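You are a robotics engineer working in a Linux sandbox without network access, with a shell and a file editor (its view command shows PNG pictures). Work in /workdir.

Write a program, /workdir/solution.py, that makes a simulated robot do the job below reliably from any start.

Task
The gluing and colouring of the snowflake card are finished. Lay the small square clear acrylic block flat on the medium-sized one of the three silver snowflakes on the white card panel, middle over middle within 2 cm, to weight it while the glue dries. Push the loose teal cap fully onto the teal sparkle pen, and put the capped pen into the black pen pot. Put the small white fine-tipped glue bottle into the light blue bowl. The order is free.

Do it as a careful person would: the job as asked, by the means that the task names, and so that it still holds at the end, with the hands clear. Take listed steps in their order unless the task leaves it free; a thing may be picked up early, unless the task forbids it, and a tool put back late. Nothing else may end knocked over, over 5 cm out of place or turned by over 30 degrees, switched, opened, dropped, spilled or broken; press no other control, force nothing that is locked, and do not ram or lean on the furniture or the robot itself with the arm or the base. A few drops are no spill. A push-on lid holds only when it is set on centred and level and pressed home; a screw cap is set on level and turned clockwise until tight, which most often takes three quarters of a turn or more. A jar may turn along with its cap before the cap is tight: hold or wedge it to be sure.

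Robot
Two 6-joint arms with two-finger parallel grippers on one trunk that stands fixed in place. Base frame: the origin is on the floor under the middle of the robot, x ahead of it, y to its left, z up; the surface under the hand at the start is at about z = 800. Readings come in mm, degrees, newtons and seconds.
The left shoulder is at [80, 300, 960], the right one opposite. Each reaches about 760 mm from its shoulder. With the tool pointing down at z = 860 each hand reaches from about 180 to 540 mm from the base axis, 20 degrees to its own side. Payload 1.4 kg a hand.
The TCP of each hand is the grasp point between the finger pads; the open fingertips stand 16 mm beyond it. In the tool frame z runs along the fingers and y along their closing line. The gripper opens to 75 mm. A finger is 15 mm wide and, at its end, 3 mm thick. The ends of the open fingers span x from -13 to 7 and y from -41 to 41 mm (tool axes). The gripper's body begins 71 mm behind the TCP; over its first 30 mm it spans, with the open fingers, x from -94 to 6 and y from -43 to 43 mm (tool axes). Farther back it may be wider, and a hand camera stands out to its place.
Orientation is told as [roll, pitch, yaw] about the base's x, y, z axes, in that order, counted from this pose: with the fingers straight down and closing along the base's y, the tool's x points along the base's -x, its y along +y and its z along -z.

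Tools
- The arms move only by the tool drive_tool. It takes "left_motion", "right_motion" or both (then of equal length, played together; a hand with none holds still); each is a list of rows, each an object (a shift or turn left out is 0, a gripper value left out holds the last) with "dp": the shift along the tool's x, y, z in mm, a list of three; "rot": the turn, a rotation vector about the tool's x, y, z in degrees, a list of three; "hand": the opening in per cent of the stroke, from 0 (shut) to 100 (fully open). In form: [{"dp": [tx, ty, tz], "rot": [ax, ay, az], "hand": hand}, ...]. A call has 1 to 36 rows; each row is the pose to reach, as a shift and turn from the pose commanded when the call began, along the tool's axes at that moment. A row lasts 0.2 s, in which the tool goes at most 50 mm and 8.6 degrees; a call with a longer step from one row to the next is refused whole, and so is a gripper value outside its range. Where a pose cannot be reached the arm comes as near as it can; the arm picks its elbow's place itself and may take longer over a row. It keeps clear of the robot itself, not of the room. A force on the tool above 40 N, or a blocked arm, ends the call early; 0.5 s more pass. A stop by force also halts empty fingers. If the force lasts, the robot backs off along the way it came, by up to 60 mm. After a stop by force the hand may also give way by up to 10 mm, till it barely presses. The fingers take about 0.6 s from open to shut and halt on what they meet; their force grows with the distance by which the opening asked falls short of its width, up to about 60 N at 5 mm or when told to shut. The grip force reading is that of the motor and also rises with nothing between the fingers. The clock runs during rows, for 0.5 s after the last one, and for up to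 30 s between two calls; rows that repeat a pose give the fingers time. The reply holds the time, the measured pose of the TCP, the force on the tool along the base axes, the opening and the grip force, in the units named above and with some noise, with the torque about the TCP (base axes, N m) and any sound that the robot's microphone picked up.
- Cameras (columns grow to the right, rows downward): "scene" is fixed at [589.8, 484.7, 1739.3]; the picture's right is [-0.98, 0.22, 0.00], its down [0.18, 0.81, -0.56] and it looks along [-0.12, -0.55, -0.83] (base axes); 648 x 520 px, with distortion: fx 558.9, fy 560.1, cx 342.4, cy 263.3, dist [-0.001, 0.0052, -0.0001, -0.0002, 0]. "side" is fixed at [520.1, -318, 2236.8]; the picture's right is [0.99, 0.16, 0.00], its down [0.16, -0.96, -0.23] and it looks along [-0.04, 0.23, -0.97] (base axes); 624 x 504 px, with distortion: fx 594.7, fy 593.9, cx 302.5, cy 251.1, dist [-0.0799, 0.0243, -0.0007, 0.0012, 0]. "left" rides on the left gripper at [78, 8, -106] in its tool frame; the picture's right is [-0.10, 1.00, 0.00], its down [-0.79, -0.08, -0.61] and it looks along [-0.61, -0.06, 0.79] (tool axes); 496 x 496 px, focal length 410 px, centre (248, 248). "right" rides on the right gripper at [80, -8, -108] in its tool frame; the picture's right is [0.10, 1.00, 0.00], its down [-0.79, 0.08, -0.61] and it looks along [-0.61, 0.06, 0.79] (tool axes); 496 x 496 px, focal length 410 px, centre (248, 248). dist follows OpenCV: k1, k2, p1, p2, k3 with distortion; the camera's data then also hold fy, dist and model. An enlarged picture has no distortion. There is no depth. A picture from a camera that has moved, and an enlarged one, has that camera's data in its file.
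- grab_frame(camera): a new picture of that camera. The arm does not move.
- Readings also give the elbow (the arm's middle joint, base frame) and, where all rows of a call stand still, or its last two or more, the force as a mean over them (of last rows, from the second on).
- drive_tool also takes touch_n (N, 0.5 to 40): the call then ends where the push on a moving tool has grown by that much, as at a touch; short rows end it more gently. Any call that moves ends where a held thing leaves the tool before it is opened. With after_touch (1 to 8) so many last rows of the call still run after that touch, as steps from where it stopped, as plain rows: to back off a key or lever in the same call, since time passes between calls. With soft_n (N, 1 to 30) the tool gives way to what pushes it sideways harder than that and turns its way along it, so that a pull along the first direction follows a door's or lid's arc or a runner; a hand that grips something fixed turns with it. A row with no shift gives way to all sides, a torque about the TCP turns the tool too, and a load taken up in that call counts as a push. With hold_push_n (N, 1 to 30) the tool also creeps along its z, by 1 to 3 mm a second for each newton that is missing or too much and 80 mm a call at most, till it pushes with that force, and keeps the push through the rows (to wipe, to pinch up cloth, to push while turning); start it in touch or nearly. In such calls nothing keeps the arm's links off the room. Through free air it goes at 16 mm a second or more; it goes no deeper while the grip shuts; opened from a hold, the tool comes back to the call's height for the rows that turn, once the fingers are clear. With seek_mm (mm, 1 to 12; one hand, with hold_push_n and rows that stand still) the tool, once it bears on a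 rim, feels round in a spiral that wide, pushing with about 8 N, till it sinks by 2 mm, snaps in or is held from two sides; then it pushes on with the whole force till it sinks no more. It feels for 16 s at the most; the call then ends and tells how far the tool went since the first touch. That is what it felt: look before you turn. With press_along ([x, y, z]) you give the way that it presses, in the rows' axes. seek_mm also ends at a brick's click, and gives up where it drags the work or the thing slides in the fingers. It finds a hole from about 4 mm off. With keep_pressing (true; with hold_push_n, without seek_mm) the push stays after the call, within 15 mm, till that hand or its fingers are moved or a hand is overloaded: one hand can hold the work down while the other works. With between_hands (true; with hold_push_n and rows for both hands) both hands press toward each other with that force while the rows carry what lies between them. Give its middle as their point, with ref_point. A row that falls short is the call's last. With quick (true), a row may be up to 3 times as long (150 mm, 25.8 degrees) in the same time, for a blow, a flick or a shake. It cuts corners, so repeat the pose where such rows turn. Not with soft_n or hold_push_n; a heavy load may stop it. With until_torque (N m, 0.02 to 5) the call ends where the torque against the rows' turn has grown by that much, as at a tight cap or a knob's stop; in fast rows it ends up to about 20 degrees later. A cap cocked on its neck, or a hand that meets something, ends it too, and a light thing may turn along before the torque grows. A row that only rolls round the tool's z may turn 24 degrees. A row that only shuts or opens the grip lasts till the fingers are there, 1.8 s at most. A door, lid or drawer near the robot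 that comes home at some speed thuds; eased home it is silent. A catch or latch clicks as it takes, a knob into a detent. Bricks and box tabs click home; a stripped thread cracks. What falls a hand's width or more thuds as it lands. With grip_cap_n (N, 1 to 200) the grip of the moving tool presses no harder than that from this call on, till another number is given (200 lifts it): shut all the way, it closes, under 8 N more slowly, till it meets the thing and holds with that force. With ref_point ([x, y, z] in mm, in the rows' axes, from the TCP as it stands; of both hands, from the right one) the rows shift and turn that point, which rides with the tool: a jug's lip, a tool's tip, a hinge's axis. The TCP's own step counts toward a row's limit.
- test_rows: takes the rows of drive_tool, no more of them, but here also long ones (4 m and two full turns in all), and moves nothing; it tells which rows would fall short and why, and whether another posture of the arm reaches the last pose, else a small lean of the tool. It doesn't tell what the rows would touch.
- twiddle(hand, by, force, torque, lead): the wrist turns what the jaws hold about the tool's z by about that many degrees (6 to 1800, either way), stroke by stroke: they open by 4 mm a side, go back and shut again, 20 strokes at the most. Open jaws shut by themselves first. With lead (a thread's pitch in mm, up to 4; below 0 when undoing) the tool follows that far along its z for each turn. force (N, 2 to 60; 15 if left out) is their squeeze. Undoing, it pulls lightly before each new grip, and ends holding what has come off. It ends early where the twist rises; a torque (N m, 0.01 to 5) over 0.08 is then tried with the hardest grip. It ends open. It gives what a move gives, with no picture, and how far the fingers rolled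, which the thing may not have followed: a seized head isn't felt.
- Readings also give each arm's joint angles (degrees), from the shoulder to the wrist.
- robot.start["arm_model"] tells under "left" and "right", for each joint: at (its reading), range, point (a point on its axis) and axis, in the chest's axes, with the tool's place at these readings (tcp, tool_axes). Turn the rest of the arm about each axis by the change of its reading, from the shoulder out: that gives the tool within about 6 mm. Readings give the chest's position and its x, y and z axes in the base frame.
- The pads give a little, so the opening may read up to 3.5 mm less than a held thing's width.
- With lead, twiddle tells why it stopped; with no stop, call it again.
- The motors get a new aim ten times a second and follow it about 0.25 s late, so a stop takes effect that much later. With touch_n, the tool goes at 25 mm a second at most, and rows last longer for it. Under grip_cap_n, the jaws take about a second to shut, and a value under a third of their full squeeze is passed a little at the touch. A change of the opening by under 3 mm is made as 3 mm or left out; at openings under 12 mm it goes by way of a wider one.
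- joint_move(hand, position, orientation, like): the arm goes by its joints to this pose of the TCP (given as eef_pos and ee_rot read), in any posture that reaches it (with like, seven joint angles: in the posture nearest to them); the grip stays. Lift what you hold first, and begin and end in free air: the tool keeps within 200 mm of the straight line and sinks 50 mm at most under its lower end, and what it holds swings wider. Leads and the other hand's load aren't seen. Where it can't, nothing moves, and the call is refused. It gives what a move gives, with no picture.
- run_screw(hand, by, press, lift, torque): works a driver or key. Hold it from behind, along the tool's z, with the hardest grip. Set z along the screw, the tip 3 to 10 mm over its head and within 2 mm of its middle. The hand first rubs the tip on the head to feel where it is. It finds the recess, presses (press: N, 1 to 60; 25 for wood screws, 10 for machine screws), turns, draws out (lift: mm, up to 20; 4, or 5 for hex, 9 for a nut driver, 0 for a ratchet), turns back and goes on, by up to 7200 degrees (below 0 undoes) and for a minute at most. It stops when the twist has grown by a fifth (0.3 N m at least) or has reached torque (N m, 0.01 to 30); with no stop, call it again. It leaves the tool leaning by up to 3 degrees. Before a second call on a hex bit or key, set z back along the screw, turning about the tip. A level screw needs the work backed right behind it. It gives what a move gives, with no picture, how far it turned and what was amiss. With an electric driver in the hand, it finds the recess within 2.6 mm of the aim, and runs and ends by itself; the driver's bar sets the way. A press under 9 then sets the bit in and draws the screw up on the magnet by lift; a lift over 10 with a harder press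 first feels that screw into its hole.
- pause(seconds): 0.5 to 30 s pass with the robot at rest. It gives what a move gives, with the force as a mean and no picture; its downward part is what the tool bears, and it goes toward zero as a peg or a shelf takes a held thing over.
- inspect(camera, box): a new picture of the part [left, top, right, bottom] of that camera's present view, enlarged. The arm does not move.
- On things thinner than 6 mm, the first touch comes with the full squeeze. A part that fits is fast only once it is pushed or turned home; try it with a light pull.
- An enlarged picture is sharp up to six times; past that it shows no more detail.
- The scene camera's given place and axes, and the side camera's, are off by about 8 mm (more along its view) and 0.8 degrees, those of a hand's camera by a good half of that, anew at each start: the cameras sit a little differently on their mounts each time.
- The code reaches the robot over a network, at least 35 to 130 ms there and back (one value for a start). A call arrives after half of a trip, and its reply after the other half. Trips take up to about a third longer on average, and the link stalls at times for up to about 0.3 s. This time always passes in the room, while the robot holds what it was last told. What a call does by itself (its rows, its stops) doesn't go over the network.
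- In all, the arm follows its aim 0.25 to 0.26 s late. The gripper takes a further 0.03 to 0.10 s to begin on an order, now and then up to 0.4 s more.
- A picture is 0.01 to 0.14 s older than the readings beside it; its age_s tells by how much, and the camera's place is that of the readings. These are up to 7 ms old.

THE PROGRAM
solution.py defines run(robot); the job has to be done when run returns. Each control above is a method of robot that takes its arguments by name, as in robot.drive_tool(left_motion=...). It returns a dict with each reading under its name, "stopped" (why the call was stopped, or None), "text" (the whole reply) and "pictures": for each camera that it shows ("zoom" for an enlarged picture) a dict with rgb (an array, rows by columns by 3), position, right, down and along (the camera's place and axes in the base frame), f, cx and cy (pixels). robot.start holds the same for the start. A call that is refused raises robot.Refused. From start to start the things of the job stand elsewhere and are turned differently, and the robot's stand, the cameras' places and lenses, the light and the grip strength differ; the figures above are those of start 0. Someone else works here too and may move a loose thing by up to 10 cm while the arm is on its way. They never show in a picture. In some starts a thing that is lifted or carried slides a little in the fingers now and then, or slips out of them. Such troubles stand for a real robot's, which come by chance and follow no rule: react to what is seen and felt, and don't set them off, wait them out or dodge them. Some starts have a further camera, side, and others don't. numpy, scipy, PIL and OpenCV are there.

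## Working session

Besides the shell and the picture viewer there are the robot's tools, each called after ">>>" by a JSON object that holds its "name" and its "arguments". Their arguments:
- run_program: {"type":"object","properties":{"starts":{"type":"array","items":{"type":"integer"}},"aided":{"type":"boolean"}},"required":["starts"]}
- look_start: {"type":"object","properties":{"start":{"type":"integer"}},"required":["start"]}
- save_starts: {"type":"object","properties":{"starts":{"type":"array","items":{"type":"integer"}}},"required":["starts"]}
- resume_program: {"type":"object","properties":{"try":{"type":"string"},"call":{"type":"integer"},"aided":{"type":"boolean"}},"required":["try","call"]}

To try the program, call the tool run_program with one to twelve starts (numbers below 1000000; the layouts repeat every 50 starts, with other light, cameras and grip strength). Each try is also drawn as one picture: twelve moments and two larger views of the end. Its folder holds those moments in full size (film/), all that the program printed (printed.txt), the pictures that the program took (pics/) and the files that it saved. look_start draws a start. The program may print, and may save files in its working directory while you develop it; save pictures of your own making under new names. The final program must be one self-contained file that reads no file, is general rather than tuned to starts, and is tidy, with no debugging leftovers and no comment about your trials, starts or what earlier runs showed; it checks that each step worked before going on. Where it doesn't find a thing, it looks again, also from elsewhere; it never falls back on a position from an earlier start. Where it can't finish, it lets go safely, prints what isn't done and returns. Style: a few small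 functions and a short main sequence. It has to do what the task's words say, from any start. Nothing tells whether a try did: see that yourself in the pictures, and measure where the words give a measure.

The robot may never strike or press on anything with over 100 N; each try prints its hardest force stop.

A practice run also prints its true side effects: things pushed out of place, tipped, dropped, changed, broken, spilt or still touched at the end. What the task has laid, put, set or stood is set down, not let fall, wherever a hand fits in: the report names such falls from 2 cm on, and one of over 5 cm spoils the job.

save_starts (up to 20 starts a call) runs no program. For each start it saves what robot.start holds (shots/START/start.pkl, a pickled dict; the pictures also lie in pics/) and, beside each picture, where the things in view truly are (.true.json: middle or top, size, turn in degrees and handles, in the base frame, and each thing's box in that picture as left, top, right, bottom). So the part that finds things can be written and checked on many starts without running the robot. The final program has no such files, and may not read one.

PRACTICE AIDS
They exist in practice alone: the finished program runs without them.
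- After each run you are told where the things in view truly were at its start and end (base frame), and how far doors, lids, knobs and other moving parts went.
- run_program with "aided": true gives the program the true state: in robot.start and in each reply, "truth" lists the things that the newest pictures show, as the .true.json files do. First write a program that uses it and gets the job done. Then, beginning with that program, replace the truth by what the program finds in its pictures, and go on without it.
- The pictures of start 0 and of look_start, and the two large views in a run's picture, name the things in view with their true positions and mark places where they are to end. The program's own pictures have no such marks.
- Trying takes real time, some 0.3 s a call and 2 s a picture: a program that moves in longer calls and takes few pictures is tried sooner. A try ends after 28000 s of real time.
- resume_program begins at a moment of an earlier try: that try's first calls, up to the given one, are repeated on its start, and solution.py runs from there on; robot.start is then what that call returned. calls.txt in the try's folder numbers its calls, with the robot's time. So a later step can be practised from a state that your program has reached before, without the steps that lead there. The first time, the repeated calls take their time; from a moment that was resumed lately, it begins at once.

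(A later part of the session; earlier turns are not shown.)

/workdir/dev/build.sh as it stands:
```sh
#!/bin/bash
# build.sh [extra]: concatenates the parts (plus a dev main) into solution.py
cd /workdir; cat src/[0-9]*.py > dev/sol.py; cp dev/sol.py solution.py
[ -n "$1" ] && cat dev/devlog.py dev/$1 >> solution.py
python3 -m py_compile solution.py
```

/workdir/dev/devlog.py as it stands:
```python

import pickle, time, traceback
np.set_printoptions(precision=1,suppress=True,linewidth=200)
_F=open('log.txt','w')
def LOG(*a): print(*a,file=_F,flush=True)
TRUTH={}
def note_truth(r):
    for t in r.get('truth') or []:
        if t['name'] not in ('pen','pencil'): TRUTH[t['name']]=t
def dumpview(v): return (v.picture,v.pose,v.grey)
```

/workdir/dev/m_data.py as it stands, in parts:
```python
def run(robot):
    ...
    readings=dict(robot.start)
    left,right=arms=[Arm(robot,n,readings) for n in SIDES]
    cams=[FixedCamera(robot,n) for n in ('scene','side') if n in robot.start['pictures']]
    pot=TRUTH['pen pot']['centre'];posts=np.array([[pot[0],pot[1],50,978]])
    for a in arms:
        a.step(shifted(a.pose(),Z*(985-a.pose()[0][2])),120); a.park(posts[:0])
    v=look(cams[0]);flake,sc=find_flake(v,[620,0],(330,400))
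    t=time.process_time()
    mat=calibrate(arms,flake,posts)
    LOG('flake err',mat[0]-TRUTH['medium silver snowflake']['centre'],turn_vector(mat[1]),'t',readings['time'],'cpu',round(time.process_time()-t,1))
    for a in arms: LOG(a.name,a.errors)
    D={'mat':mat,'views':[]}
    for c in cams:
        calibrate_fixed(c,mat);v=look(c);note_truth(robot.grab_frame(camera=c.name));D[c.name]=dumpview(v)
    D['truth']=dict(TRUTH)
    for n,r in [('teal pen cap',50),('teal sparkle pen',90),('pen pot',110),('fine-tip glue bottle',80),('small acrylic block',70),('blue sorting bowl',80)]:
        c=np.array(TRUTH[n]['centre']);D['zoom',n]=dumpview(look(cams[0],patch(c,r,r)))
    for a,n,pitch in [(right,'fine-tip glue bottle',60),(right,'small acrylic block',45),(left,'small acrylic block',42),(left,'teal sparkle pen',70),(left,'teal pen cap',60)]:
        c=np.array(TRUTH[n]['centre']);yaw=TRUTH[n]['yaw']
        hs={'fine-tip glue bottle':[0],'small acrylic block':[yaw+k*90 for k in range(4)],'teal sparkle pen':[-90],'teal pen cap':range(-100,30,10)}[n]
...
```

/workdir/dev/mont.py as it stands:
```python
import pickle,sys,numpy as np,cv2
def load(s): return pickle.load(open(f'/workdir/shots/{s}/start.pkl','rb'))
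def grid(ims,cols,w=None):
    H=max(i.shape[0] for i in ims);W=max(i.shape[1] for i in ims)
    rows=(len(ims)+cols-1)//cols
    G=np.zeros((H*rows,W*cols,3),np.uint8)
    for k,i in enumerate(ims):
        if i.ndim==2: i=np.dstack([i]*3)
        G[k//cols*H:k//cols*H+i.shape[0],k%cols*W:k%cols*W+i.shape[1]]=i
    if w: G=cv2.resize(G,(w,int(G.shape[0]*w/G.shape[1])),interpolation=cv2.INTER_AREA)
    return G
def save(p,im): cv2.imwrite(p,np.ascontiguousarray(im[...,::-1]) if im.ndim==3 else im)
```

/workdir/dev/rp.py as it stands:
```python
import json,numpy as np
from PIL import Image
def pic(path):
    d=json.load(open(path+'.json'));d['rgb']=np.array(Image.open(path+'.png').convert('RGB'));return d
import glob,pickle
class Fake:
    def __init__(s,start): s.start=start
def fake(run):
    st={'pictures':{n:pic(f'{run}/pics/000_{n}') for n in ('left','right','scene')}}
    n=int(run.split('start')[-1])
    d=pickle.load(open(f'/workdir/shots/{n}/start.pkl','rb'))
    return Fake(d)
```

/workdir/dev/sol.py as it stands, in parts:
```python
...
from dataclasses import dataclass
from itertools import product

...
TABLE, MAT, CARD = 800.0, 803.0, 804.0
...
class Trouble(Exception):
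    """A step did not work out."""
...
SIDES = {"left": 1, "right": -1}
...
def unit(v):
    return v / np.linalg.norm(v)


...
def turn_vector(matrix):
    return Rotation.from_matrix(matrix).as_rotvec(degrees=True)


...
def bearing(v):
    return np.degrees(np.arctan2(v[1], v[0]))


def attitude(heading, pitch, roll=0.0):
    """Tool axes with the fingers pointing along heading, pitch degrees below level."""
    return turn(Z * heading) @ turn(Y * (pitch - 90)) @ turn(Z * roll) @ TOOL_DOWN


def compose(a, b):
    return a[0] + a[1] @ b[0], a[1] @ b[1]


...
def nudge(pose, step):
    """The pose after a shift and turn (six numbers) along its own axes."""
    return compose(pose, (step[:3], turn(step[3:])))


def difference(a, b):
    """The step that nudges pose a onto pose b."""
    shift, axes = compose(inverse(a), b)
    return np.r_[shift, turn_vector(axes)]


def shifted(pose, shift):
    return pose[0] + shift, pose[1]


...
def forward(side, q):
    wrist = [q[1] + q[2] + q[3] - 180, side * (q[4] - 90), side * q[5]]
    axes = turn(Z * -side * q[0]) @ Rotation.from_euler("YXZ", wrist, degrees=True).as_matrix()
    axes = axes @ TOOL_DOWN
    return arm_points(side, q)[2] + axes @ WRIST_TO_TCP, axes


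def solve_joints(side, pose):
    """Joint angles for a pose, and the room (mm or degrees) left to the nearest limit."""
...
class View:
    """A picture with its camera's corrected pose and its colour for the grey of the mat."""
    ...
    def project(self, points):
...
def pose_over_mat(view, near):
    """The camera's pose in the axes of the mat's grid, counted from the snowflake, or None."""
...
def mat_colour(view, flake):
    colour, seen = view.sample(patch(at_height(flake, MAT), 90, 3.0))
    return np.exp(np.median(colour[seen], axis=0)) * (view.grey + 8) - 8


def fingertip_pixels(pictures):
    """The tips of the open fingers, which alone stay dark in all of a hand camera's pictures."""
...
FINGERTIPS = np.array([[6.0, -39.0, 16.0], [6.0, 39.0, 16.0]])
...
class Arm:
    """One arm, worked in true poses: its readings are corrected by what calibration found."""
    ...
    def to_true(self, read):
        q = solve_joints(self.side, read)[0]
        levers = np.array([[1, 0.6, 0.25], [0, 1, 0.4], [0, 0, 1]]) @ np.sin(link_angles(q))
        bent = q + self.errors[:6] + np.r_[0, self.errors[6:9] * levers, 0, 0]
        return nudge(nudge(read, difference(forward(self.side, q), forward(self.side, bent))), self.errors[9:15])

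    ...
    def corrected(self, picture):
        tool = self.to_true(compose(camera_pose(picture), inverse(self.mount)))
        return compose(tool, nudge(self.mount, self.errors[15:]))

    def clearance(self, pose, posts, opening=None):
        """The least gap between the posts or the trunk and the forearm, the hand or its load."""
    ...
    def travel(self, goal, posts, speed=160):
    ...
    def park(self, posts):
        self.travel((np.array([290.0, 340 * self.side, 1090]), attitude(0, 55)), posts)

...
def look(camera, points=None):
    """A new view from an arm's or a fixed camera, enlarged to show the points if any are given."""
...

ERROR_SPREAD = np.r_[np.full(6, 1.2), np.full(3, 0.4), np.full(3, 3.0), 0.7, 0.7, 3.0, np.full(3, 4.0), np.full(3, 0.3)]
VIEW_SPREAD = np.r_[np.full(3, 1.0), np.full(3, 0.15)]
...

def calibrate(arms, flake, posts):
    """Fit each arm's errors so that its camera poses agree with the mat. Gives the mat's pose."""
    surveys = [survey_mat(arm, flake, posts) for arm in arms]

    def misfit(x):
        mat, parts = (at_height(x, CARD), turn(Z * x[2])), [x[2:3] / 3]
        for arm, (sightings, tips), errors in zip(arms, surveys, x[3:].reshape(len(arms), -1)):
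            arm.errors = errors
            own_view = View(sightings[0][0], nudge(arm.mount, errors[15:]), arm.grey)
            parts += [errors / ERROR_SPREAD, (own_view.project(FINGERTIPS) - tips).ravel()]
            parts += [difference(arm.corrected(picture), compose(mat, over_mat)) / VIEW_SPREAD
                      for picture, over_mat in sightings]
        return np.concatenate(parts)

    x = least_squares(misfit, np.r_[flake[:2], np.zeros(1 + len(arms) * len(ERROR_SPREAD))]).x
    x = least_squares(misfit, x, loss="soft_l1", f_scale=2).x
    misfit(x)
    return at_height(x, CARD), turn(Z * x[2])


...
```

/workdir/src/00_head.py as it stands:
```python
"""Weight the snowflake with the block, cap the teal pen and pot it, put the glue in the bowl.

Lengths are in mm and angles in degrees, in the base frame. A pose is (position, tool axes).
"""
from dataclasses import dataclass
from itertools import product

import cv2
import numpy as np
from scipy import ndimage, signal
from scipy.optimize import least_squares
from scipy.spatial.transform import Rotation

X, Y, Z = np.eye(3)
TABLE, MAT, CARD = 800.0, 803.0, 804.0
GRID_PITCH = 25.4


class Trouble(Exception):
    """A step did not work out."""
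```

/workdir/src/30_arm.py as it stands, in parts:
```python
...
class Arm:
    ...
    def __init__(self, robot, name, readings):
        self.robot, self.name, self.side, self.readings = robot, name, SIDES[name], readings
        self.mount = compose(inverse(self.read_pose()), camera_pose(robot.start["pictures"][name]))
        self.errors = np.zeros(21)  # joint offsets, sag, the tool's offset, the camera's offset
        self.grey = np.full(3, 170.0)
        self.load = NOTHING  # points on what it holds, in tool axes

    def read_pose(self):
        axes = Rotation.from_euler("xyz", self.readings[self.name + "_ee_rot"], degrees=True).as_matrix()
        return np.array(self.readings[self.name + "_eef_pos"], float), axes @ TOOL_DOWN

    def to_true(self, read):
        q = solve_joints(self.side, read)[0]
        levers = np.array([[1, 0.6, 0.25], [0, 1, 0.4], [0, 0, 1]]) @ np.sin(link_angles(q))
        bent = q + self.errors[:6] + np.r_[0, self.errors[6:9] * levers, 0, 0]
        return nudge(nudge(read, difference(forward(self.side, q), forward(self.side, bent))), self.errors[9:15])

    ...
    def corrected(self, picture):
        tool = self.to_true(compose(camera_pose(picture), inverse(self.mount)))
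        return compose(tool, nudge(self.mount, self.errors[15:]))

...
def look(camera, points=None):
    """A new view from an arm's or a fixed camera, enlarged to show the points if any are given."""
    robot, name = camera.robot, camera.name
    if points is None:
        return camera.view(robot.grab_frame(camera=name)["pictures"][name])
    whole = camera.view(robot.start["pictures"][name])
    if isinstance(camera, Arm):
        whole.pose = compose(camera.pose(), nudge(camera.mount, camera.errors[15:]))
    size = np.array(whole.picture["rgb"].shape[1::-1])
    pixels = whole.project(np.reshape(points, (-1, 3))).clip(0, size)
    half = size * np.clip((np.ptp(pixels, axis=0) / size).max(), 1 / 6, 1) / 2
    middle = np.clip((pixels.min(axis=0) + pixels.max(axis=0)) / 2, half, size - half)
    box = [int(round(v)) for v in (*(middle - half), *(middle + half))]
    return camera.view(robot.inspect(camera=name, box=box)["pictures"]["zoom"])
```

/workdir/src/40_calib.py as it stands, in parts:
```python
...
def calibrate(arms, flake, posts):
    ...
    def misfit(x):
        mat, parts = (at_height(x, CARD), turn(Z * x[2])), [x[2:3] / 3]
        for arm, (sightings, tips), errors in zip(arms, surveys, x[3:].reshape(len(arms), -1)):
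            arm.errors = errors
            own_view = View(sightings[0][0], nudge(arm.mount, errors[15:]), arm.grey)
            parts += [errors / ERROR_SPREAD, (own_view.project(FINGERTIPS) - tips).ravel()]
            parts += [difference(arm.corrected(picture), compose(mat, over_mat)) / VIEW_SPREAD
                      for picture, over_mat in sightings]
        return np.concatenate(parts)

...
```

View /workdir/v/a.png

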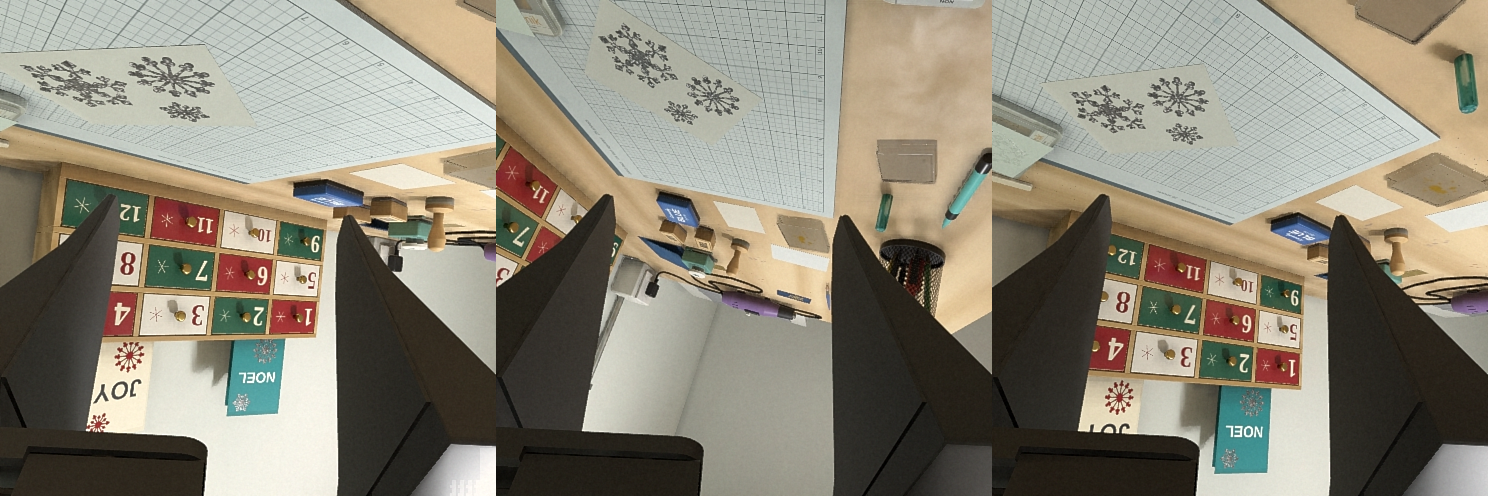

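```bash
cd /workdir && python3 - <<'EOF'
s=open('src/40_calib.py').read()
old=s[s.index('ERROR_SPREAD ='):s.index('def calibrate(')]
new='''ERROR_SPREAD = np.r_[0.8, 0.8, 1.0, 2.5, 2.0, 2.5, np.full(3, 0.4), np.full(3, 2.0), 0.5, 0.5, 2.0, 4, 4, 6, np.full(3, 0.4)]
VIEW_SPREAD = np.r_[np.full(3, 1.0), np.full(3, 0.15)]


def viewpoints(arm, target, posts):
    """Free poses, each as unlike the earlier ones as can be, whose camera looks down on the target."""
    ahead, options = bearing(target - [60, 300 * arm.side, 0]), []
    for swing, pitch, roll, aside, distance in product(range(-60, 61, 20), (45, 55, 65, 75, 85), range(-90, 91, 30),
                                                       (-0.3, 0, 0.3), (220, 280, 340, 400)):
        axes = attitude(ahead + swing, pitch, roll)
        sight = axes @ arm.mount[1] @ unit(np.array([aside, -0.36, 1]))
        pose = target - distance * sight - axes @ arm.mount[0], axes
        if sight[2] < -0.45 and pose[0][2] > TABLE + 85:
            q, room = solve_joints(arm.side, pose)
            if room > 6:
                options.append((pose, q))
    joints = np.array([q for _, q in options]) * [2, 1, 1, 1, 1.5, 0.7]
    novelty = 1000 - np.linalg.norm(joints - joints.mean(axis=0), axis=1)
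    while novelty.max() > 0:
        best = np.argmax(novelty)
        if arm.clearance(options[best][0], posts) > 40:
            yield options[best][0]
            novelty = np.minimum(novelty, np.linalg.norm(joints - joints[best], axis=1))
        novelty[best] = 0


def survey_mat(arm, flake, posts):
    """Pictures of the mat from varied postures, each with the camera's pose over the mat."""
    pictures, sightings = [], []
    for pose in islice(viewpoints(arm, flake, posts), 14):
        arm.travel(pose, posts)
        view = look(arm)
        pictures.append(view.picture)
        over_mat = pose_over_mat(view, flake)
        if over_mat is not None:
            sightings.append((view.picture, over_mat))
            arm.grey = mat_colour(view, flake)
        if len(sightings) == 8:
            break
    arm.park(posts)
    if len(sightings) < 3:
        raise Trouble(f"the {arm.name} camera does not make out the mat")
    return sightings, fingertip_pixels(pictures)


'''
s=s.replace(old,new).replace('[x[2:3] / 3]','[x[2:3] / 0.5]')
s=s.replace('''def calibrate(arms, flake, posts):
    """Fit each arm's errors so that its camera poses agree with the mat. Gives the mat's pose."""
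    surveys = [survey_mat(arm, flake, posts) for arm in arms]
''','''def calibrate(arms, surveys, flake):
    """Fit each arm's errors so that its camera poses agree with the mat. Gives the mat's pose."""
''')
open('src/40_calib.py','w').write(s)
s=open('src/00_head.py').read()
open('src/00_head.py','w').write(s.replace('import product','import islice, product'))
s=open('dev/m_data.py').read()
s=s.replace("mat=calibrate(arms,flake,posts)","S=[survey_mat(a,flake,posts) for a in arms];mat=calibrate(arms,S,flake)")
s=s.replace("D={'mat':mat,'views':[]}","D={'mat':mat,'views':[],'surveys':S,'start':robot.start,'errors':[a.errors for a in arms]};LOG('sightings',[len(s[0]) for s in S])")
open('dev/m_data.py','w').write(s)
EOF
dev/build.sh m_data.py; python3 - <<'EOF'
import sys,time; sys.path.insert(0,'/workdir/dev')
from sol import *
from rp import *
np.set_printoptions(precision=0,suppress=True,linewidth=200)
rb=fake('runs/009_start17')
for fl in ([727,3,804.],[727,53,804.],[577,-47,804.]):
  for n in SIDES:
    a=Arm(rb,n,dict(rb.start));t=time.time()
    P=list(islice(viewpoints(a,np.array(fl),np.array([[fl[0]-250,260,50,978]])),8));print(fl,n,round(time.time()-t,1))
    if fl[1]==3:
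      for p in P: print('   ',p[0],solve_joints(a.side,p)[0])
EOF
```

```text
[727, 3, 804.0] left 0.3
    [620.  50. 912.] [24. 50. 57. 28. 90.  0.]
    [536. -14. 921.] [ 37.  47.  58.  53. 117. 108.]
    [474.  70. 912.] [ 42.  23. 107.  11. 116. -61.]
    [466. -21. 912.] [ 52.  50.  60.  49. 131. -29.]
    [531.  43. 995.] [24. 21. 92. 22. 90. 90.]
    [560. 131. 994.] [ 23.  36.  59.  60.  90. -91.]
    [608.  47. 912.] [ 31.  60.  37.  49. 121.  37.]
    [566.  62. 949.] [20. 45. 53. 56. 88. 87.]
[727, 3, 804.0] right 0.2
    [622. -47. 912.] [24. 51. 56. 28. 90. -0.]
    [ 514. -147.  914.] [ 24.  15. 119.   0.  89. -91.]
    [ 627. -162.  919.] [  10.   52.   49.   57.   62. -109.]
    [535.  17. 921.] [ 38.  47.  58.  53. 117. 108.]
    [467.  25. 914.] [ 53.  51.  58.  50. 131. -30.]
    [496. -72. 951.] [22. 20. 98. 27. 89. 88.]
    [ 557. -126.  991.] [11. 49. 37. 73. 77. 59.]
    [528. -61. 995.] [ 35.  47.  39.  72. 102. -62.]
[727, 53, 804.0] left 0.3
[727, 53, 804.0] right 0.2
[577, -47, 804.0] left 0.3
[577, -47, 804.0] right 0.2
```

>>> {"name": "run_program", "arguments": {"starts": [17,0,9,21,26,33], "aided": true}}

```text
start 17: the program ran to its end; ended at 203 s after 112 calls; force stops 0; side effects: none; picture: runs/010_start17/film.png
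truly, at the start (base frame, mm): small acrylic block middle [503.0, 108.0, 805.0], turned -76.0 degrees; medium silver snowflake middle [677.0, 53.0, 804.0], turned -88.0 degrees; teal sparkle pen middle [445.0, 149.0, 806.0], turned -90.0 degrees; pen pot middle [459.0, 315.0, 849.0], turned -40.0 degrees; fine-tip glue bottle middle [525.0, -70.0, 812.0], turned -90.0 degrees; blue sorting bowl middle [367.0, -214.0, 821.0], turned 139.0 degrees; pencil middle [429.0, 304.0, 889.0], turned 22.0 degrees; marker pen middle [448.0, 327.0, 871.0], turned 67.0 degrees; pen middle [455.0, 287.0, 875.0], turned 80.0 degrees; pen middle [465.0, 343.0, 875.0], turned -104.0 degrees; pen middle [480.0, 296.0, 875.0], turned 142.0 degrees; pencil middle [489.0, 326.0, 889.0], turned -159.0 degrees; silver sparkle pen middle [614.0, -318.0, 806.0], turned 95.0 degrees; teal pen cap middle [510.0, 180.0, 820.0], turned -90.0 degrees; silver pen cap middle [619.0, -374.0, 806.0], turned 95.0 degrees; gold sparkle pen middle [651.0, -322.0, 806.0], turned 98.0 degrees
truly, at the end (base frame, mm): small acrylic block middle [503.0, 108.0, 805.0], turned -76.0 degrees; medium silver snowflake middle [677.0, 53.0, 804.0], turned -88.0 degrees; teal sparkle pen middle [445.0, 149.0, 806.0], turned -90.0 degrees; pen pot middle [459.0, 315.0, 849.0], turned -40.0 degrees; fine-tip glue bottle middle [525.0, -70.0, 812.0], turned -90.0 degrees; blue sorting bowl middle [367.0, -214.0, 821.0], turned 139.0 degrees; pencil middle [445.0, 306.0, 875.0], turned 11.0 degrees; pen middle [455.0, 287.0, 875.0], turned 80.0 degrees; marker pen middle [448.0, 327.0, 871.0], turned 67.0 degrees; pen middle [465.0, 343.0, 875.0], turned -104.0 degrees; pencil middle [489.0, 326.0, 890.0],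 turned -167.0 degrees; pen middle [480.0, 296.0, 875.0], turned 142.0 degrees; teal pen cap middle [510.0, 180.0, 820.0], turned -90.0 degrees; large acrylic block middle [605.0, 325.0, 806.0], turned -82.0 degrees; white background card middle [620.0, 450.0, 800.0], turned -94.0 degrees

start 0: the program ran to its end; ended at 165 s after 93 calls; force stops 0; side effects: none; picture: runs/010_start0/film.png
truly, at the start (base frame, mm): small acrylic block middle [452.0, -39.0, 805.0], turned -28.0 degrees; medium silver snowflake middle [727.0, 3.0, 804.0], turned -88.0 degrees; teal sparkle pen middle [495.0, 99.0, 806.0], turned -90.0 degrees; pen pot middle [446.0, 280.0, 849.0], turned 5.0 degrees; fine-tip glue bottle middle [575.0, -120.0, 812.0], turned -90.0 degrees; blue sorting bowl middle [487.0, -332.0, 821.0], turned 37.0 degrees; pen middle [430.0, 304.0, 875.0], turned -59.0 degrees; marker pen middle [429.0, 281.0, 871.0], turned 112.0 degrees; pencil middle [433.0, 251.0, 889.0], turned 67.0 degrees; pencil middle [459.0, 309.0, 889.0], turned -114.0 degrees; pen middle [463.0, 257.0, 875.0], turned 125.0 degrees; pen middle [474.0, 282.0, 875.0], turned -173.0 degrees; silver sparkle pen middle [664.0, -368.0, 806.0], turned 95.0 degrees; glue nozzle middle [615.0, -120.0, 812.0], turned -90.0 degrees; silver pen cap middle [669.0, -424.0, 806.0], turned 95.0 degrees; teal pen cap middle [560.0, 130.0, 820.0], turned -90.0 degrees
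truly, at the end (base frame, mm): small acrylic block middle [452.0, -39.0, 805.0], turned -28.0 degrees; medium silver snowflake middle [727.0, 3.0, 804.0], turned -88.0 degrees; teal sparkle pen middle [495.0, 99.0, 806.0], turned -90.0 degrees; pen pot middle [446.0, 280.0, 849.0], turned 5.0 degrees; fine-tip glue bottle middle [575.0, -120.0, 812.0], turned -90.0 degrees; blue sorting bowl middle [487.0, -332.0, 821.0], turned 37.0 degrees; pen middle [430.0, 304.0, 875.0], turned -59.0 degrees; pencil middle [459.0, 309.0, 889.0], turned -114.0 degrees; marker pen middle [429.0, 281.0, 871.0], turned 112.0 degrees; pencil middle [441.0, 264.0, 875.0], turned 49.0 degrees; pen middle [463.0, 257.0, 875.0], turned 125.0 degrees; pen middle [474.0, 282.0, 875.0], turned -173.0 degrees; teal pen cap middle [560.0, 130.0, 820.0], turned -90.0 degrees

start 9: the program crashed; ended at 134 s after 61 calls; force stops 0; side effects: none; picture: runs/010_start9/film.png
truly, at the start (base frame, mm): small acrylic block middle [426.0, -55.0, 805.0], turned 38.0 degrees; medium silver snowflake middle [577.0, -47.0, 804.0], turned -88.0 degrees; teal sparkle pen middle [345.0, 49.0, 806.0], turned -90.0 degrees; pen pot middle [328.0, 264.0, 849.0], turned 49.0 degrees; fine-tip glue bottle middle [425.0, -170.0, 812.0], turned -90.0 degrees; blue sorting bowl middle [406.0, -373.0, 821.0], turned -137.0 degrees; pen middle [347.0, 285.0, 875.0], turned -129.0 degrees; pen middle [356.0, 260.0, 875.0], turned 169.0 degrees; pencil middle [317.0, 294.0, 889.0], turned -70.0 degrees; pencil middle [339.0, 234.0, 889.0], turned 111.0 degrees; marker pen middle [316.0, 253.0, 871.0], turned 156.0 degrees; pen middle [300.0, 270.0, 875.0], turned -15.0 degrees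; large acrylic block middle [505.0, 225.0, 806.0], turned -82.0 degrees; white background card middle [520.0, 350.0, 800.0], turned -94.0 degrees; glue nozzle middle [465.0, -170.0, 812.0], turned -90.0 degrees; silver sparkle pen middle [514.0, -418.0, 806.0], turned 95.0 degrees
truly, at the end (base frame, mm): small acrylic block middle [370.0, -108.0, 805.0], turned 43.0 degrees; medium silver snowflake middle [577.0, -47.0, 804.0], turned -88.0 degrees; teal sparkle pen middle [345.0, 49.0, 806.0], turned -90.0 degrees; pen pot middle [328.0, 264.0, 849.0], turned 49.0 degrees; fine-tip glue bottle middle [425.0, -170.0, 812.0], turned -90.0 degrees; blue sorting bowl middle [406.0, -373.0, 821.0], turned -137.0 degrees; pencil middle [317.0, 294.0, 889.0], turned -70.0 degrees; pen middle [300.0, 270.0, 875.0], turned -15.0 degrees; pen middle [347.0, 285.0, 875.0], turned -129.0 degrees; pencil middle [339.0, 234.0, 889.0], turned 111.0 degrees; pen middle [356.0, 260.0, 875.0], turned 169.0 degrees; marker pen middle [316.0, 253.0, 871.0], turned 156.0 degrees; white background card middle [520.0, 350.0, 800.0], turned -94.0 degrees; large acrylic block middle [505.0, 225.0, 806.0], turned -82.0 degrees; silver sparkle pen middle [514.0, -418.0, 806.0], turned 95.0 degrees; glue nozzle middle [465.0, -170.0, 812.0], turned -90.0 degrees
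Traceback (most recent call last):
  File "solution.py", line 547, in run
    c=np.array(TRUTH[n]['centre']);D['zoom',n]=dumpview(look(cams[0],patch(c,r,r)))
               ~~~~~^^^
KeyError: 'teal pen cap'

start 21: the program ran to its end; ended at 158 s after 88 calls; force stops 0; side effects: none; picture: runs/010_start21/film.png
truly, at the start (base frame, mm): small acrylic block middle [387.0, -25.0, 805.0], turned 49.0 degrees; medium silver snowflake middle [627.0, 3.0, 804.0], turned -88.0 degrees; teal sparkle pen middle [395.0, 99.0, 806.0], turned -90.0 degrees; pen pot middle [399.0, 345.0, 849.0], turned -41.0 degrees; fine-tip glue bottle middle [475.0, -120.0, 812.0], turned -90.0 degrees; blue sorting bowl middle [362.0, -256.0, 821.0], turned 175.0 degrees; pen middle [420.0, 326.0, 875.0], turned 141.0 degrees; pencil middle [429.0, 356.0, 889.0], turned -160.0 degrees; large acrylic block middle [555.0, 275.0, 806.0], turned -82.0 degrees; pen middle [395.0, 317.0, 875.0], turned 79.0 degrees; pen middle [405.0, 373.0, 875.0], turned -105.0 degrees; marker pen middle [388.0, 358.0, 871.0], turned 66.0 degrees; pencil middle [369.0, 334.0, 889.0], turned 21.0 degrees; white background card middle [570.0, 400.0, 800.0], turned -94.0 degrees; cream note card middle [655.0, 275.0, 800.0], turned -87.0 degrees; teal pen cap middle [460.0, 130.0, 820.0], turned -90.0 degrees
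truly, at the end (base frame, mm): small acrylic block middle [387.0, -25.0, 805.0], turned 49.0 degrees; medium silver snowflake middle [627.0, 3.0, 804.0], turned -88.0 degrees; teal sparkle pen middle [395.0, 99.0, 806.0], turned -90.0 degrees; pen pot middle [399.0, 345.0, 849.0], turned -41.0 degrees; fine-tip glue bottle middle [475.0, -120.0, 812.0], turned -90.0 degrees; blue sorting bowl middle [362.0, -256.0, 821.0], turned 175.0 degrees; pencil middle [369.0, 334.0, 889.0], turned 21.0 degrees; pen middle [395.0, 317.0, 875.0], turned 79.0 degrees; pencil middle [429.0, 356.0, 889.0], turned -160.0 degrees; pen middle [405.0, 373.0, 875.0], turned -105.0 degrees; marker pen middle [388.0, 358.0, 871.0], turned 66.0 degrees; pen middle [420.0, 326.0, 875.0], turned 141.0 degrees; teal pen cap middle [460.0, 130.0, 820.0], turned -90.0 degrees; silver sparkle pen middle [564.0, -368.0, 806.0], turned 95.0 degrees; large acrylic block middle [555.0, 275.0, 806.0], turned -82.0 degrees; silver pen cap middle [569.0, -424.0, 806.0], turned 95.0 degrees

start 26: the program ran to its end; ended at 188 s after 110 calls; force stops 0; side effects: none; picture: runs/010_start26/film.png
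truly, at the start (base frame, mm): small acrylic block middle [553.0, -57.0, 805.0], turned 41.0 degrees; medium silver snowflake middle [727.0, 3.0, 804.0], turned -88.0 degrees; teal sparkle pen middle [495.0, 99.0, 806.0], turned -90.0 degrees; pen pot middle [450.0, 349.0, 849.0], turned -19.0 degrees; fine-tip glue bottle middle [575.0, -120.0, 812.0], turned -90.0 degrees; blue sorting bowl middle [409.0, -240.0, 821.0], turned 96.0 degrees; pencil middle [426.0, 328.0, 889.0], turned 43.0 degrees; marker pen middle [435.0, 357.0, 871.0], turned 87.0 degrees; pen middle [456.0, 321.0, 875.0], turned 101.0 degrees; pen middle [446.0, 377.0, 875.0], turned -83.0 degrees; pen middle [476.0, 339.0, 875.0], turned 163.0 degrees; pencil middle [474.0, 370.0, 889.0], turned -138.0 degrees; silver sparkle pen middle [664.0, -368.0, 806.0], turned 95.0 degrees; glue nozzle middle [615.0, -120.0, 812.0], turned -90.0 degrees; silver pen cap middle [669.0, -424.0, 806.0], turned 95.0 degrees; teal pen cap middle [560.0, 130.0, 820.0], turned -90.0 degrees
truly, at the end (base frame, mm): small acrylic block middle [553.0, -57.0, 805.0], turned 41.0 degrees; medium silver snowflake middle [727.0, 3.0, 804.0], turned -88.0 degrees; teal sparkle pen middle [495.0, 99.0, 806.0], turned -90.0 degrees; pen pot middle [450.0, 349.0, 849.0], turned -19.0 degrees; fine-tip glue bottle middle [575.0, -120.0, 812.0], turned -90.0 degrees; blue sorting bowl middle [409.0, -240.0, 821.0], turned 96.0 degrees; pencil middle [426.0, 328.0, 889.0], turned 43.0 degrees; pen middle [446.0, 377.0, 875.0], turned -83.0 degrees; marker pen middle [435.0, 357.0, 871.0], turned 87.0 degrees; pen middle [456.0, 321.0, 875.0], turned 101.0 degrees; pencil middle [474.0, 370.0, 889.0], turned -138.0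 degrees; pen middle [476.0, 339.0, 875.0], turned 163.0 degrees; teal pen cap middle [560.0, 130.0, 820.0], turned -90.0 degrees

start 33: the program ran to its end; ended at 175 s after 111 calls; force stops 0; side effects: none; picture: runs/010_start33/film.png
truly, at the start (base frame, mm): small acrylic block middle [584.0, -53.0, 805.0], turned -15.0 degrees; medium silver snowflake middle [727.0, 3.0, 804.0], turned -88.0 degrees; teal sparkle pen middle [495.0, 99.0, 806.0], turned -90.0 degrees; pen pot middle [520.0, 251.0, 849.0], turned 130.0 degrees; fine-tip glue bottle middle [575.0, -120.0, 812.0], turned -90.0 degrees; blue sorting bowl middle [541.0, -339.0, 821.0], turned 139.0 degrees; pencil middle [489.0, 245.0, 889.0], turned 11.0 degrees; pen middle [502.0, 273.0, 875.0], turned -48.0 degrees; pen middle [510.0, 225.0, 875.0], turned 66.0 degrees; pen middle [528.0, 278.0, 875.0], turned -110.0 degrees; marker pen middle [529.0, 237.0, 871.0], turned -123.0 degrees; pencil middle [551.0, 257.0, 889.0], turned -168.0 degrees; silver sparkle pen middle [664.0, -368.0, 806.0], turned 95.0 degrees; glue nozzle middle [615.0, -120.0, 812.0], turned -90.0 degrees; teal pen cap middle [560.0, 130.0, 820.0], turned -90.0 degrees; silver pen cap middle [669.0, -424.0, 806.0], turned 95.0 degrees
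truly, at the end (base frame, mm): small acrylic block middle [584.0, -53.0, 805.0], turned -15.0 degrees; medium silver snowflake middle [727.0, 3.0, 804.0], turned -88.0 degrees; teal sparkle pen middle [495.0, 99.0, 806.0], turned -90.0 degrees; pen pot middle [518.0, 256.0, 849.0], turned 137.0 degrees; fine-tip glue bottle middle [575.0, -120.0, 812.0], turned -90.0 degrees; blue sorting bowl middle [541.0, -339.0, 821.0], turned 139.0 degrees; pencil middle [498.0, 254.0, 876.0], turned -36.0 degrees; marker pen middle [517.0, 251.0, 869.0], turned 15.0 degrees; pen middle [519.0, 237.0, 865.0], turned 16.0 degrees; pen middle [523.0, 267.0, 863.0], turned 178.0 degrees; pencil middle [539.0, 243.0, 879.0], turned 97.0 degrees; pen middle [534.0, 260.0, 866.0], turned 123.0 degrees; teal pen cap middle [560.0, 130.0, 820.0], turned -90.0 degrees
```

```bash
cd /workdir && for s in 17 0 9 21 26 33; do echo == $s; cat runs/010_start$s/log.txt; done; python3 - <<'EOF'
import sys,glob; sys.path.insert(0,'/workdir/dev')
from mont import *
from PIL import Image
ims=[]
for s in (17,0,33):
    fs=sorted(glob.glob(f'runs/010_start{s}/film/*.png'))[8:12]
    ims+=[np.array(Image.open(f).convert('RGB'))[:,70:570] for f in fs]
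save('v/a.png',grid(ims,4,1600))
EOF
```

```text
== 17
flake err [ 3.1 41.   0. ] [0.  0.  3.9] t 146.8 cpu 7.1
left [-4.4 -0.3  0.4  3.1 -1.6 -1.   0.2  0.1  0.5  0.3  0.8  1.1 -0.3 -0.2  0.  -1.5 -6.2  1.4  0.   0.1  0.1]
right [ 3.7 -0.  -0.8 -4.9  0.4 -0.8  0.4 -0.1  0.1  0.5  0.6  0.2 -0.1  0.2 -1.   4.4 -2.2  8.7  0.2  0.2 -0.1]
sightings [8, 8]
touch pitch 60 tips z [799.5 799.3] [0.4, 0.3, 9.1]
touch pitch 42 tips z [799.1 799. ] [-1.9, -0.5, 5.1]
== 0
flake err [-1.9  9.3  0. ] [0.  0.  0.9] t 128.1 cpu 6.8
left [ -0.4   0.2  -0.2   2.4   1.6  -0.2   0.1  -0.    0.2   0.5  -0.    1.7   0.1   0.    0.2  -1.1  -3.4 -11.9   0.1  -0.1  -0.2]
right [ 1.  -0.5  0.  -0.4  0.6  0.5  0.3  0.1  0.2  0.5 -0.6  0.3  0.2 -0.4  0.8  0.2 -6.   2.5 -0.1 -0.1 -0.1]
sightings [8, 8]
== 9
flake err [1.5 8.3 0. ] [0. 0. 1.] t 130.7 cpu 7.5
left [-1.5  0.   0.5  1.6 -0.5 -0.8  0.2 -0.2  0.2 -0.1  0.2  0.1  0.2  0.   0.4 -2.1 -0.9 -5.9  0.  -0.2 -0.2]
right [ 1.3 -0.4  0.2 -1.2  1.4  1.6  0.2 -0.1  0.1 -0.   0.  -1.  -0.1  0.3  1.   0.4 -1.  -2.9  0.2  0.1 -0.2]
sightings [8, 8]
== 21
flake err [-1.8 -4.2  0. ] [ 0.   0.  -0.3] t 125.3 cpu 8.2
left [ 0.6  0.5 -0.3  0.4  0.7 -1.6 -0.1 -0.1  0.3 -0.   0.8 -0.6 -0.1 -0.4  0.3 -2.8 -1.3  2.2 -0.2 -0.   0. ]
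right [-0.6  0.   0.   1.  -0.3 -2.6  0.  -0.1  0.2  0.3 -0.1  1.3 -0.1  0.  -1.5 -2.   0.2  5.6  0.   0.  -0.2]
sightings [8, 8]
== 26
flake err [ 6.1 -5.7  0. ] [ 0.   0.  -0.7] t 136.9 cpu 7.8
left [  0.9  -0.4  -0.1  -1.8   1.2  -1.5   0.2   0.1   0.1   0.7   0.8   0.2   0.2   0.1   0.3  -2.7   0.1 -10.    0.   -0.2  -0.1]
right [-0.6 -0.5  0.2 -0.3  0.5  2.6  0.2 -0.   0.1  1.3  0.6  1.4 -0.1  0.1  1.1  5.9 -0.3  0.4  0.1  0.1  0. ]
sightings [8, 8]
touch pitch 60 tips z [798.7 798.9] [-2.5, -0.8, 7.4]
touch pitch 42 tips z [798.5 798.6] [-4.2, -3.0, 6.4]
== 33
flake err [ 4.1 17.9  0. ] [0.  0.  1.6] t 118.3 cpu 6.9
left [-2.2 -0.1 -0.   1.4 -1.3 -1.4  0.2  0.1  0.2  0.   0.5  1.8 -0.1 -0.1  0.5  6.3 -5.6  5.5  0.   0.2 -0.1]
right [ 1.9 -0.7  0.1 -2.7  0.9  0.6  0.3  0.   0.2  0.1 -0.5 -0.2  0.  -0.2  0.8  4.5 -2.7  2.3 -0.1  0.1 -0.2]
sightings [8, 8]
touch pitch 60 tips z [800.1 800. ] [-0.2, -0.8, 8.7]
touch pitch 42 tips z [800.6 800.4] [-3.8, -2.9, 8.6]
```

View /workdir/v/a.png

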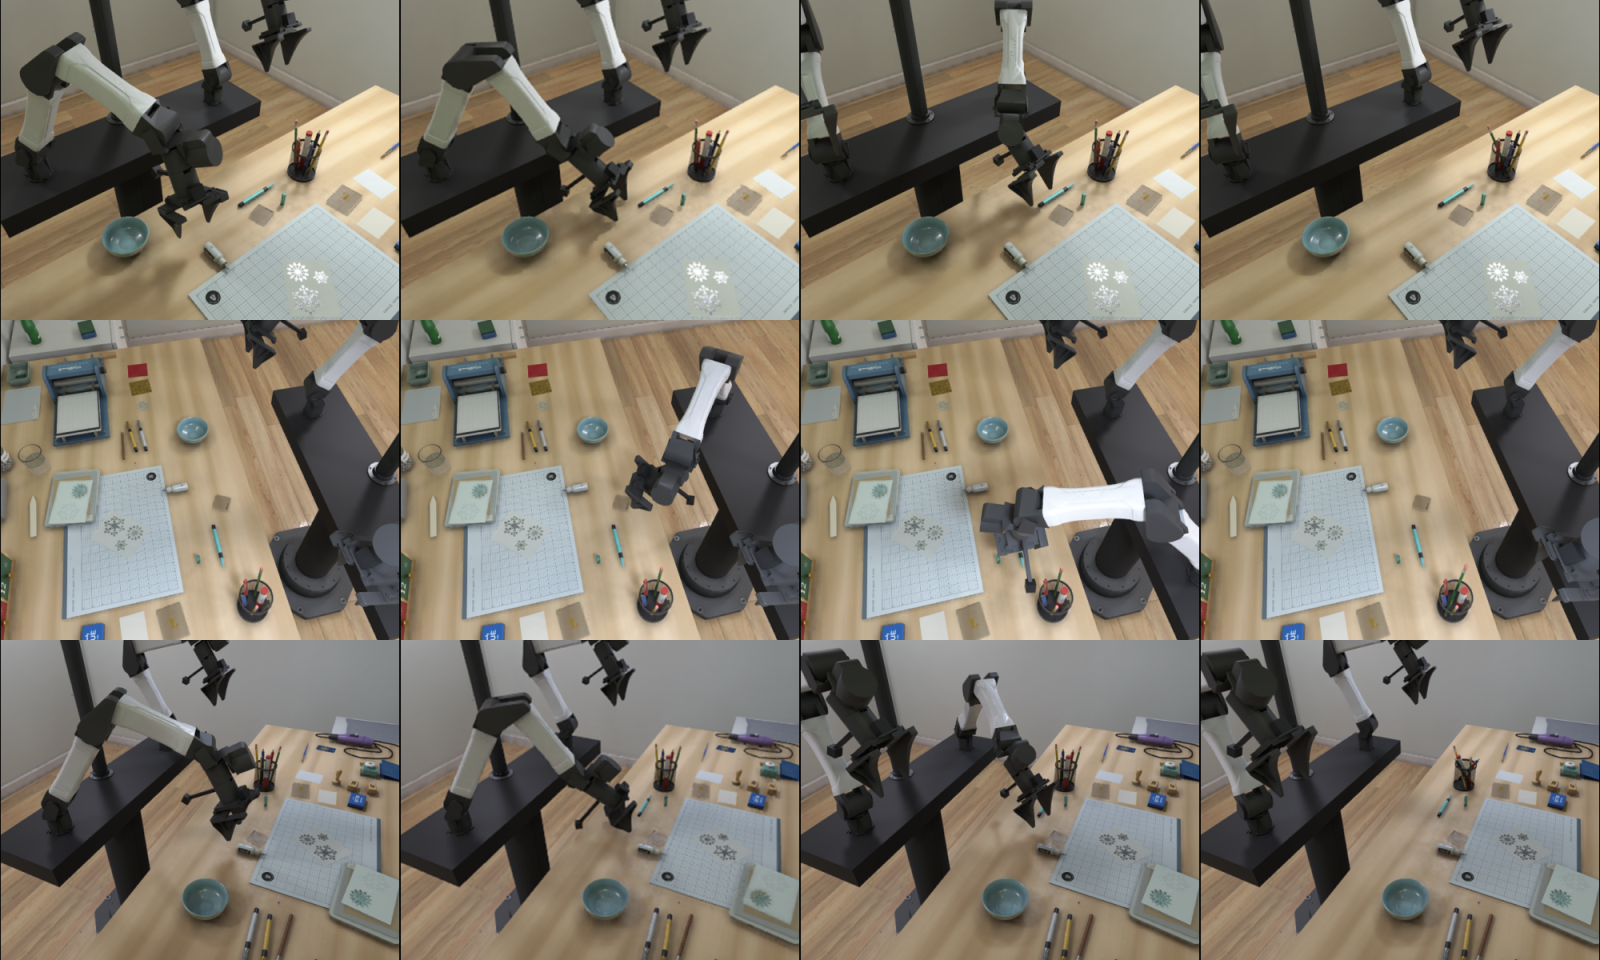

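```bash
cd /workdir && cat > dev/cal2.py <<'EOF'
import sys; sys.path.insert(0,'/workdir/dev')
from sol import *
from rp import *
np.set_printoptions(precision=1,suppress=True,linewidth=220)
def data(run):
    D=pickle.load(open(run+'/z.pkl','rb'));rb=Fake(D['start']);fl=np.array(D['truth']['medium silver snowflake']['centre'],float)
    return D,[Arm(rb,n,dict(rb.start)) for n in SIDES],fl
if __name__=='__main__':
  for run in sorted(glob.glob('runs/010_*')):
    if not glob.glob(run+'/z.pkl'): continue
    D,arms,fl=data(run)
    for a,(S,tips) in zip(arms,D['surveys']):
        def res(x,full=True):
            a.errors=x[:21];own=View(S[0][0],nudge(a.mount,x[15:21]),0)
            r=np.array([difference(shifted(a.corrected(p),x[21:]),shifted(o,fl)) for p,o in S])
            if not full: return r
            return np.r_[(r/VIEW_SPREAD).ravel(),(own.project(FINGERTIPS)-tips).ravel(),x[:21]/ERROR_SPREAD,x[21:]/20]
        x=least_squares(res,np.zeros(24)).x;r=res(x,False)
        home=(np.array([350,300*a.side,885.]),attitude(0,90))
        print(run[-7:],a.name[0],'dq',x[:6],'g',x[6:9],'tool',x[9:15],'base',x[21:],'home err',a.to_true(home)[0]+x[21:]-home[0],'res',np.sqrt((r[:,:3]**2).sum(1).mean()).round(1),np.sqrt((r[:,3:]**2).sum(1).mean()).round(2))
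EOF
python3 dev/cal2.py
```

```text
_start0 l dq [ 0.1 -0.3 -0.   2.5  1.5 -0.4] g [ 0.2 -0.   0.4] tool [ 0.6 -0.1  1.   0.2  0.   0.3] base [ 6.9 -2.6 -2.9] home err [-3.7  1.2 -0.7] res 1.5 0.2
_start0 r dq [-0.1 -0.5  0.2 -0.7  0.5  0.3] g [0.3 0.1 0.3] tool [ 0.6 -0.7  0.6  0.2 -0.4  0.8] base [-3.8  2.9  1. ] home err [-2.8  0.8  0.2] res 1.4 0.15
start17 l dq [-0.3 -0.3  0.2  3.5 -1.5 -0.8] g [0.2 0.  0.4] tool [-0.1  0.8 -0.4 -0.3 -0.1 -0.1] base [14.3  2.8 -3.2] home err [-1.5  1.1  0.2] res 1.7 0.19
start17 r dq [-0.1  0.3 -1.3 -4.6  0.4 -0.8] g [ 0.4 -0.1  0.2] tool [ 0.5  0.6  2.1 -0.1  0.2 -1. ] base [-30.4  -0.3   0.7] home err [-4.1 -2.3 -1.9] res 2.5 0.22
start21 l dq [-0.   0.1  0.5 -0.1  0.6 -1.8] g [-0.   0.   0.2] tool [ 0.2  1.  -1.2 -0.1 -0.4  0.4] base [ 0.7 -3.   0.8] home err [-2.   1.4  0.1] res 1.9 0.25
start21 r dq [-0.5 -0.2  0.7  0.5 -0.4 -2.7] g [ 0.1 -0.   0.2] tool [ 0.6 -0.4  1.1 -0.1  0.  -1.4] base [3.8 3.9 1.6] home err [-2.7 -0.3 -0.5] res 1.4 0.13
start26 l dq [ 0.1 -0.5 -0.2 -1.8  1.2 -1.5] g [0.3 0.  0.1] tool [0.7 0.8 0.3 0.2 0.1 0.4] base [-10.2  -3.2  -0.3] home err [-2.2  1.6 -0.1] res 1.5 0.17
start26 r dq [ 0.1 -0.3  0.3 -0.6  0.5  2.5] g [ 0.2 -0.   0.1] tool [ 1.4  0.6  1.6 -0.1  0.1  1.2] base [-3.  -2.3  1.7] home err [-3.1 -0.9 -0.4] res 1.8 0.2
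start33 l dq [-0.4 -0.3 -0.   1.6 -1.3 -1.4] g [0.2 0.1 0.2] tool [-0.1  0.5  1.5 -0.1 -0.2  0.5] base [ 5.3  2.1 -1.2] home err [-1.6  2.  -1.1] res 1.7 0.12
start33 r dq [ 0.3 -0.3 -0.1 -2.9  0.9  0.7] g [0.3 0.  0.2] tool [ 0.1 -0.5  0.6  0.  -0.2  0.8] base [-14.4   0.2   2.4] home err [-1.8 -1.   0.4] res 1.5 0.21
```

```bash
cd /workdir && python3 - <<'EOF'
s=open('src/30_arm.py').read()
s=s.replace('''        self.errors = np.zeros(21)  # joint offsets, sag, the tool's offset, the camera's offset''','''        self.home = self.read_pose()
        self.errors = np.zeros(24)  # joint offsets, sag, and the offsets of tool, camera and shoulder''')
s=s.replace('''        return nudge(nudge(read, difference(forward(self.side, q), forward(self.side, bent))), self.errors[9:15])''','''        tool = nudge(read, difference(forward(self.side, q), forward(self.side, bent)))
        return shifted(nudge(tool, self.errors[9:15]), self.errors[21:])''')
s=s.replace("self.errors[15:])","self.errors[15:21])").replace("camera.errors[15:])","camera.errors[15:21])")
open('src/30_arm.py','w').write(s)
s=open('src/40_calib.py').read()
s=s.replace("errors[15:])","errors[15:21])")
old=s[s.index('ERROR_SPREAD ='):s.index('VIEW_SPREAD =')]
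s=s.replace(old,'''ERROR_SPREAD = np.r_[0.3, 0.4, 0.5, 2.5, 2, 2.5, [0.3] * 3, [1.2] * 3, 0.3, 0.3, 0.8, 4, 4, 7, [0.3] * 3, [30] * 3]
''')
s=s.replace("parts += [errors / ERROR_SPREAD, (own","parts += [errors / ERROR_SPREAD, (arm.to_true(arm.home)[0] - arm.home[0]) / 2]\n            parts += [(own")
s=s.replace("[x[2:3] / 0.5]","[x[2:3] / 1.0]")
open('src/40_calib.py','w').write(s)
EOF
dev/build.sh; cat > dev/cal3.py <<'EOF'
from cal2 import *
import time
for run in sorted(glob.glob('runs/010_*')):
    if not glob.glob(run+'/z.pkl'): continue
    D,arms,fl=data(run)
    for n in (8,6,4):
        t=time.time();mat=calibrate(arms,[(S[:n],t_) for S,t_ in D['surveys']],fl+[10,10,0])
        r=np.array([difference(a.corrected(p),compose(mat,o)) for a,(S,_) in zip(arms,D['surveys']) for p,o in S])
        print(run[-7:],n,mat[0]-fl,turn_vector(mat[1])[2:].round(2),'home',[a.to_true(a.home)[0]-a.home[0] for a in arms],'res',np.sqrt((r[:,:3]**2).sum(1).mean()).round(1),np.sqrt((r[:,3:]**2).sum(1).mean()).round(2),round(time.time()-t,1))
EOF
python3 dev/cal3.py
```

```text
_start0 8 [ 3.3 -0.7  0. ] [0.1] home [array([-0.5,  0.4, -0.5]), array([ 0.5, -0.4,  0.2])] res 1.5 0.18 2.9
_start0 6 [ 3.3 -0.6  0. ] [0.1] home [array([-0.5,  0.4, -0.7]), array([ 0.5, -0.4,  0. ])] res 1.5 0.19 2.4
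_start0 4 [ 2.9 -0.4  0. ] [0.1] home [array([-0.5,  0.6, -1.3]), array([ 0.4, -0.6,  0.3])] res 1.8 0.2 1.8
start17 8 [2.7 0.7 0. ] [0.] home [array([0.7, 1.4, 0. ]), array([-0.7, -1.5, -2. ])] res 2.3 0.2 2.6
start17 6 [2.9 0.5 0. ] [0.] home [array([ 0.7,  1.1, -0.2]), array([-0.6, -1.1, -2. ])] res 2.5 0.21 2.7
start17 4 [3.  0.5 0. ] [-0.1] home [array([ 0.6,  1. , -0.3]), array([-0.6, -1. , -1.4])] res 2.5 0.24 1.8
start21 8 [1.7 0.4 0. ] [0.2] home [array([-0.3,  1.2, -0. ]), array([ 0.3, -1.2, -0.2])] res 1.7 0.2 3.2
start21 6 [1.3 0.5 0. ] [0.2] home [array([-0.7,  1.2,  0.1]), array([ 0.6, -1.2, -0.2])] res 1.8 0.22 2.6
start21 4 [1.  0.3 0. ] [0.1] home [array([-0.6,  1.2,  0.1]), array([ 0.5, -1.2,  0.2])] res 1.9 0.24 1.7
start26 8 [ 2.6 -0.3  0. ] [0.] home [array([ 0.1,  1.1, -0.1]), array([-0. , -1. , -0.1])] res 1.7 0.19 2.6
start26 6 [ 2.  -0.4  0. ] [0.] home [array([0. , 1.2, 0.4]), array([ 0. , -1.2, -0.1])] res 1.9 0.19 2.4
start26 4 [ 0.9 -0.2  0. ] [0.1] home [array([-0. ,  1.5, -0.8]), array([ 0.1, -1.5,  0.3])] res 2.2 0.23 1.7
start33 8 [ 2.  -1.8  0. ] [-0.2] home [array([ 1. ,  1.3, -0.8]), array([-1. , -1.3, -0.1])] res 1.6 0.17 3.3
start33 6 [ 1.8 -1.9  0. ] [-0.2] home [array([ 0.8,  1.4, -1.1]), array([-0.8, -1.4, -0.1])] res 1.7 0.18 2.1
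start33 4 [ 1.5 -1.7  0. ] [-0.1] home [array([ 0.7,  1.1, -1.4]), array([-0.7, -1.1,  0.5])] res 2.1 0.24 1.5
```

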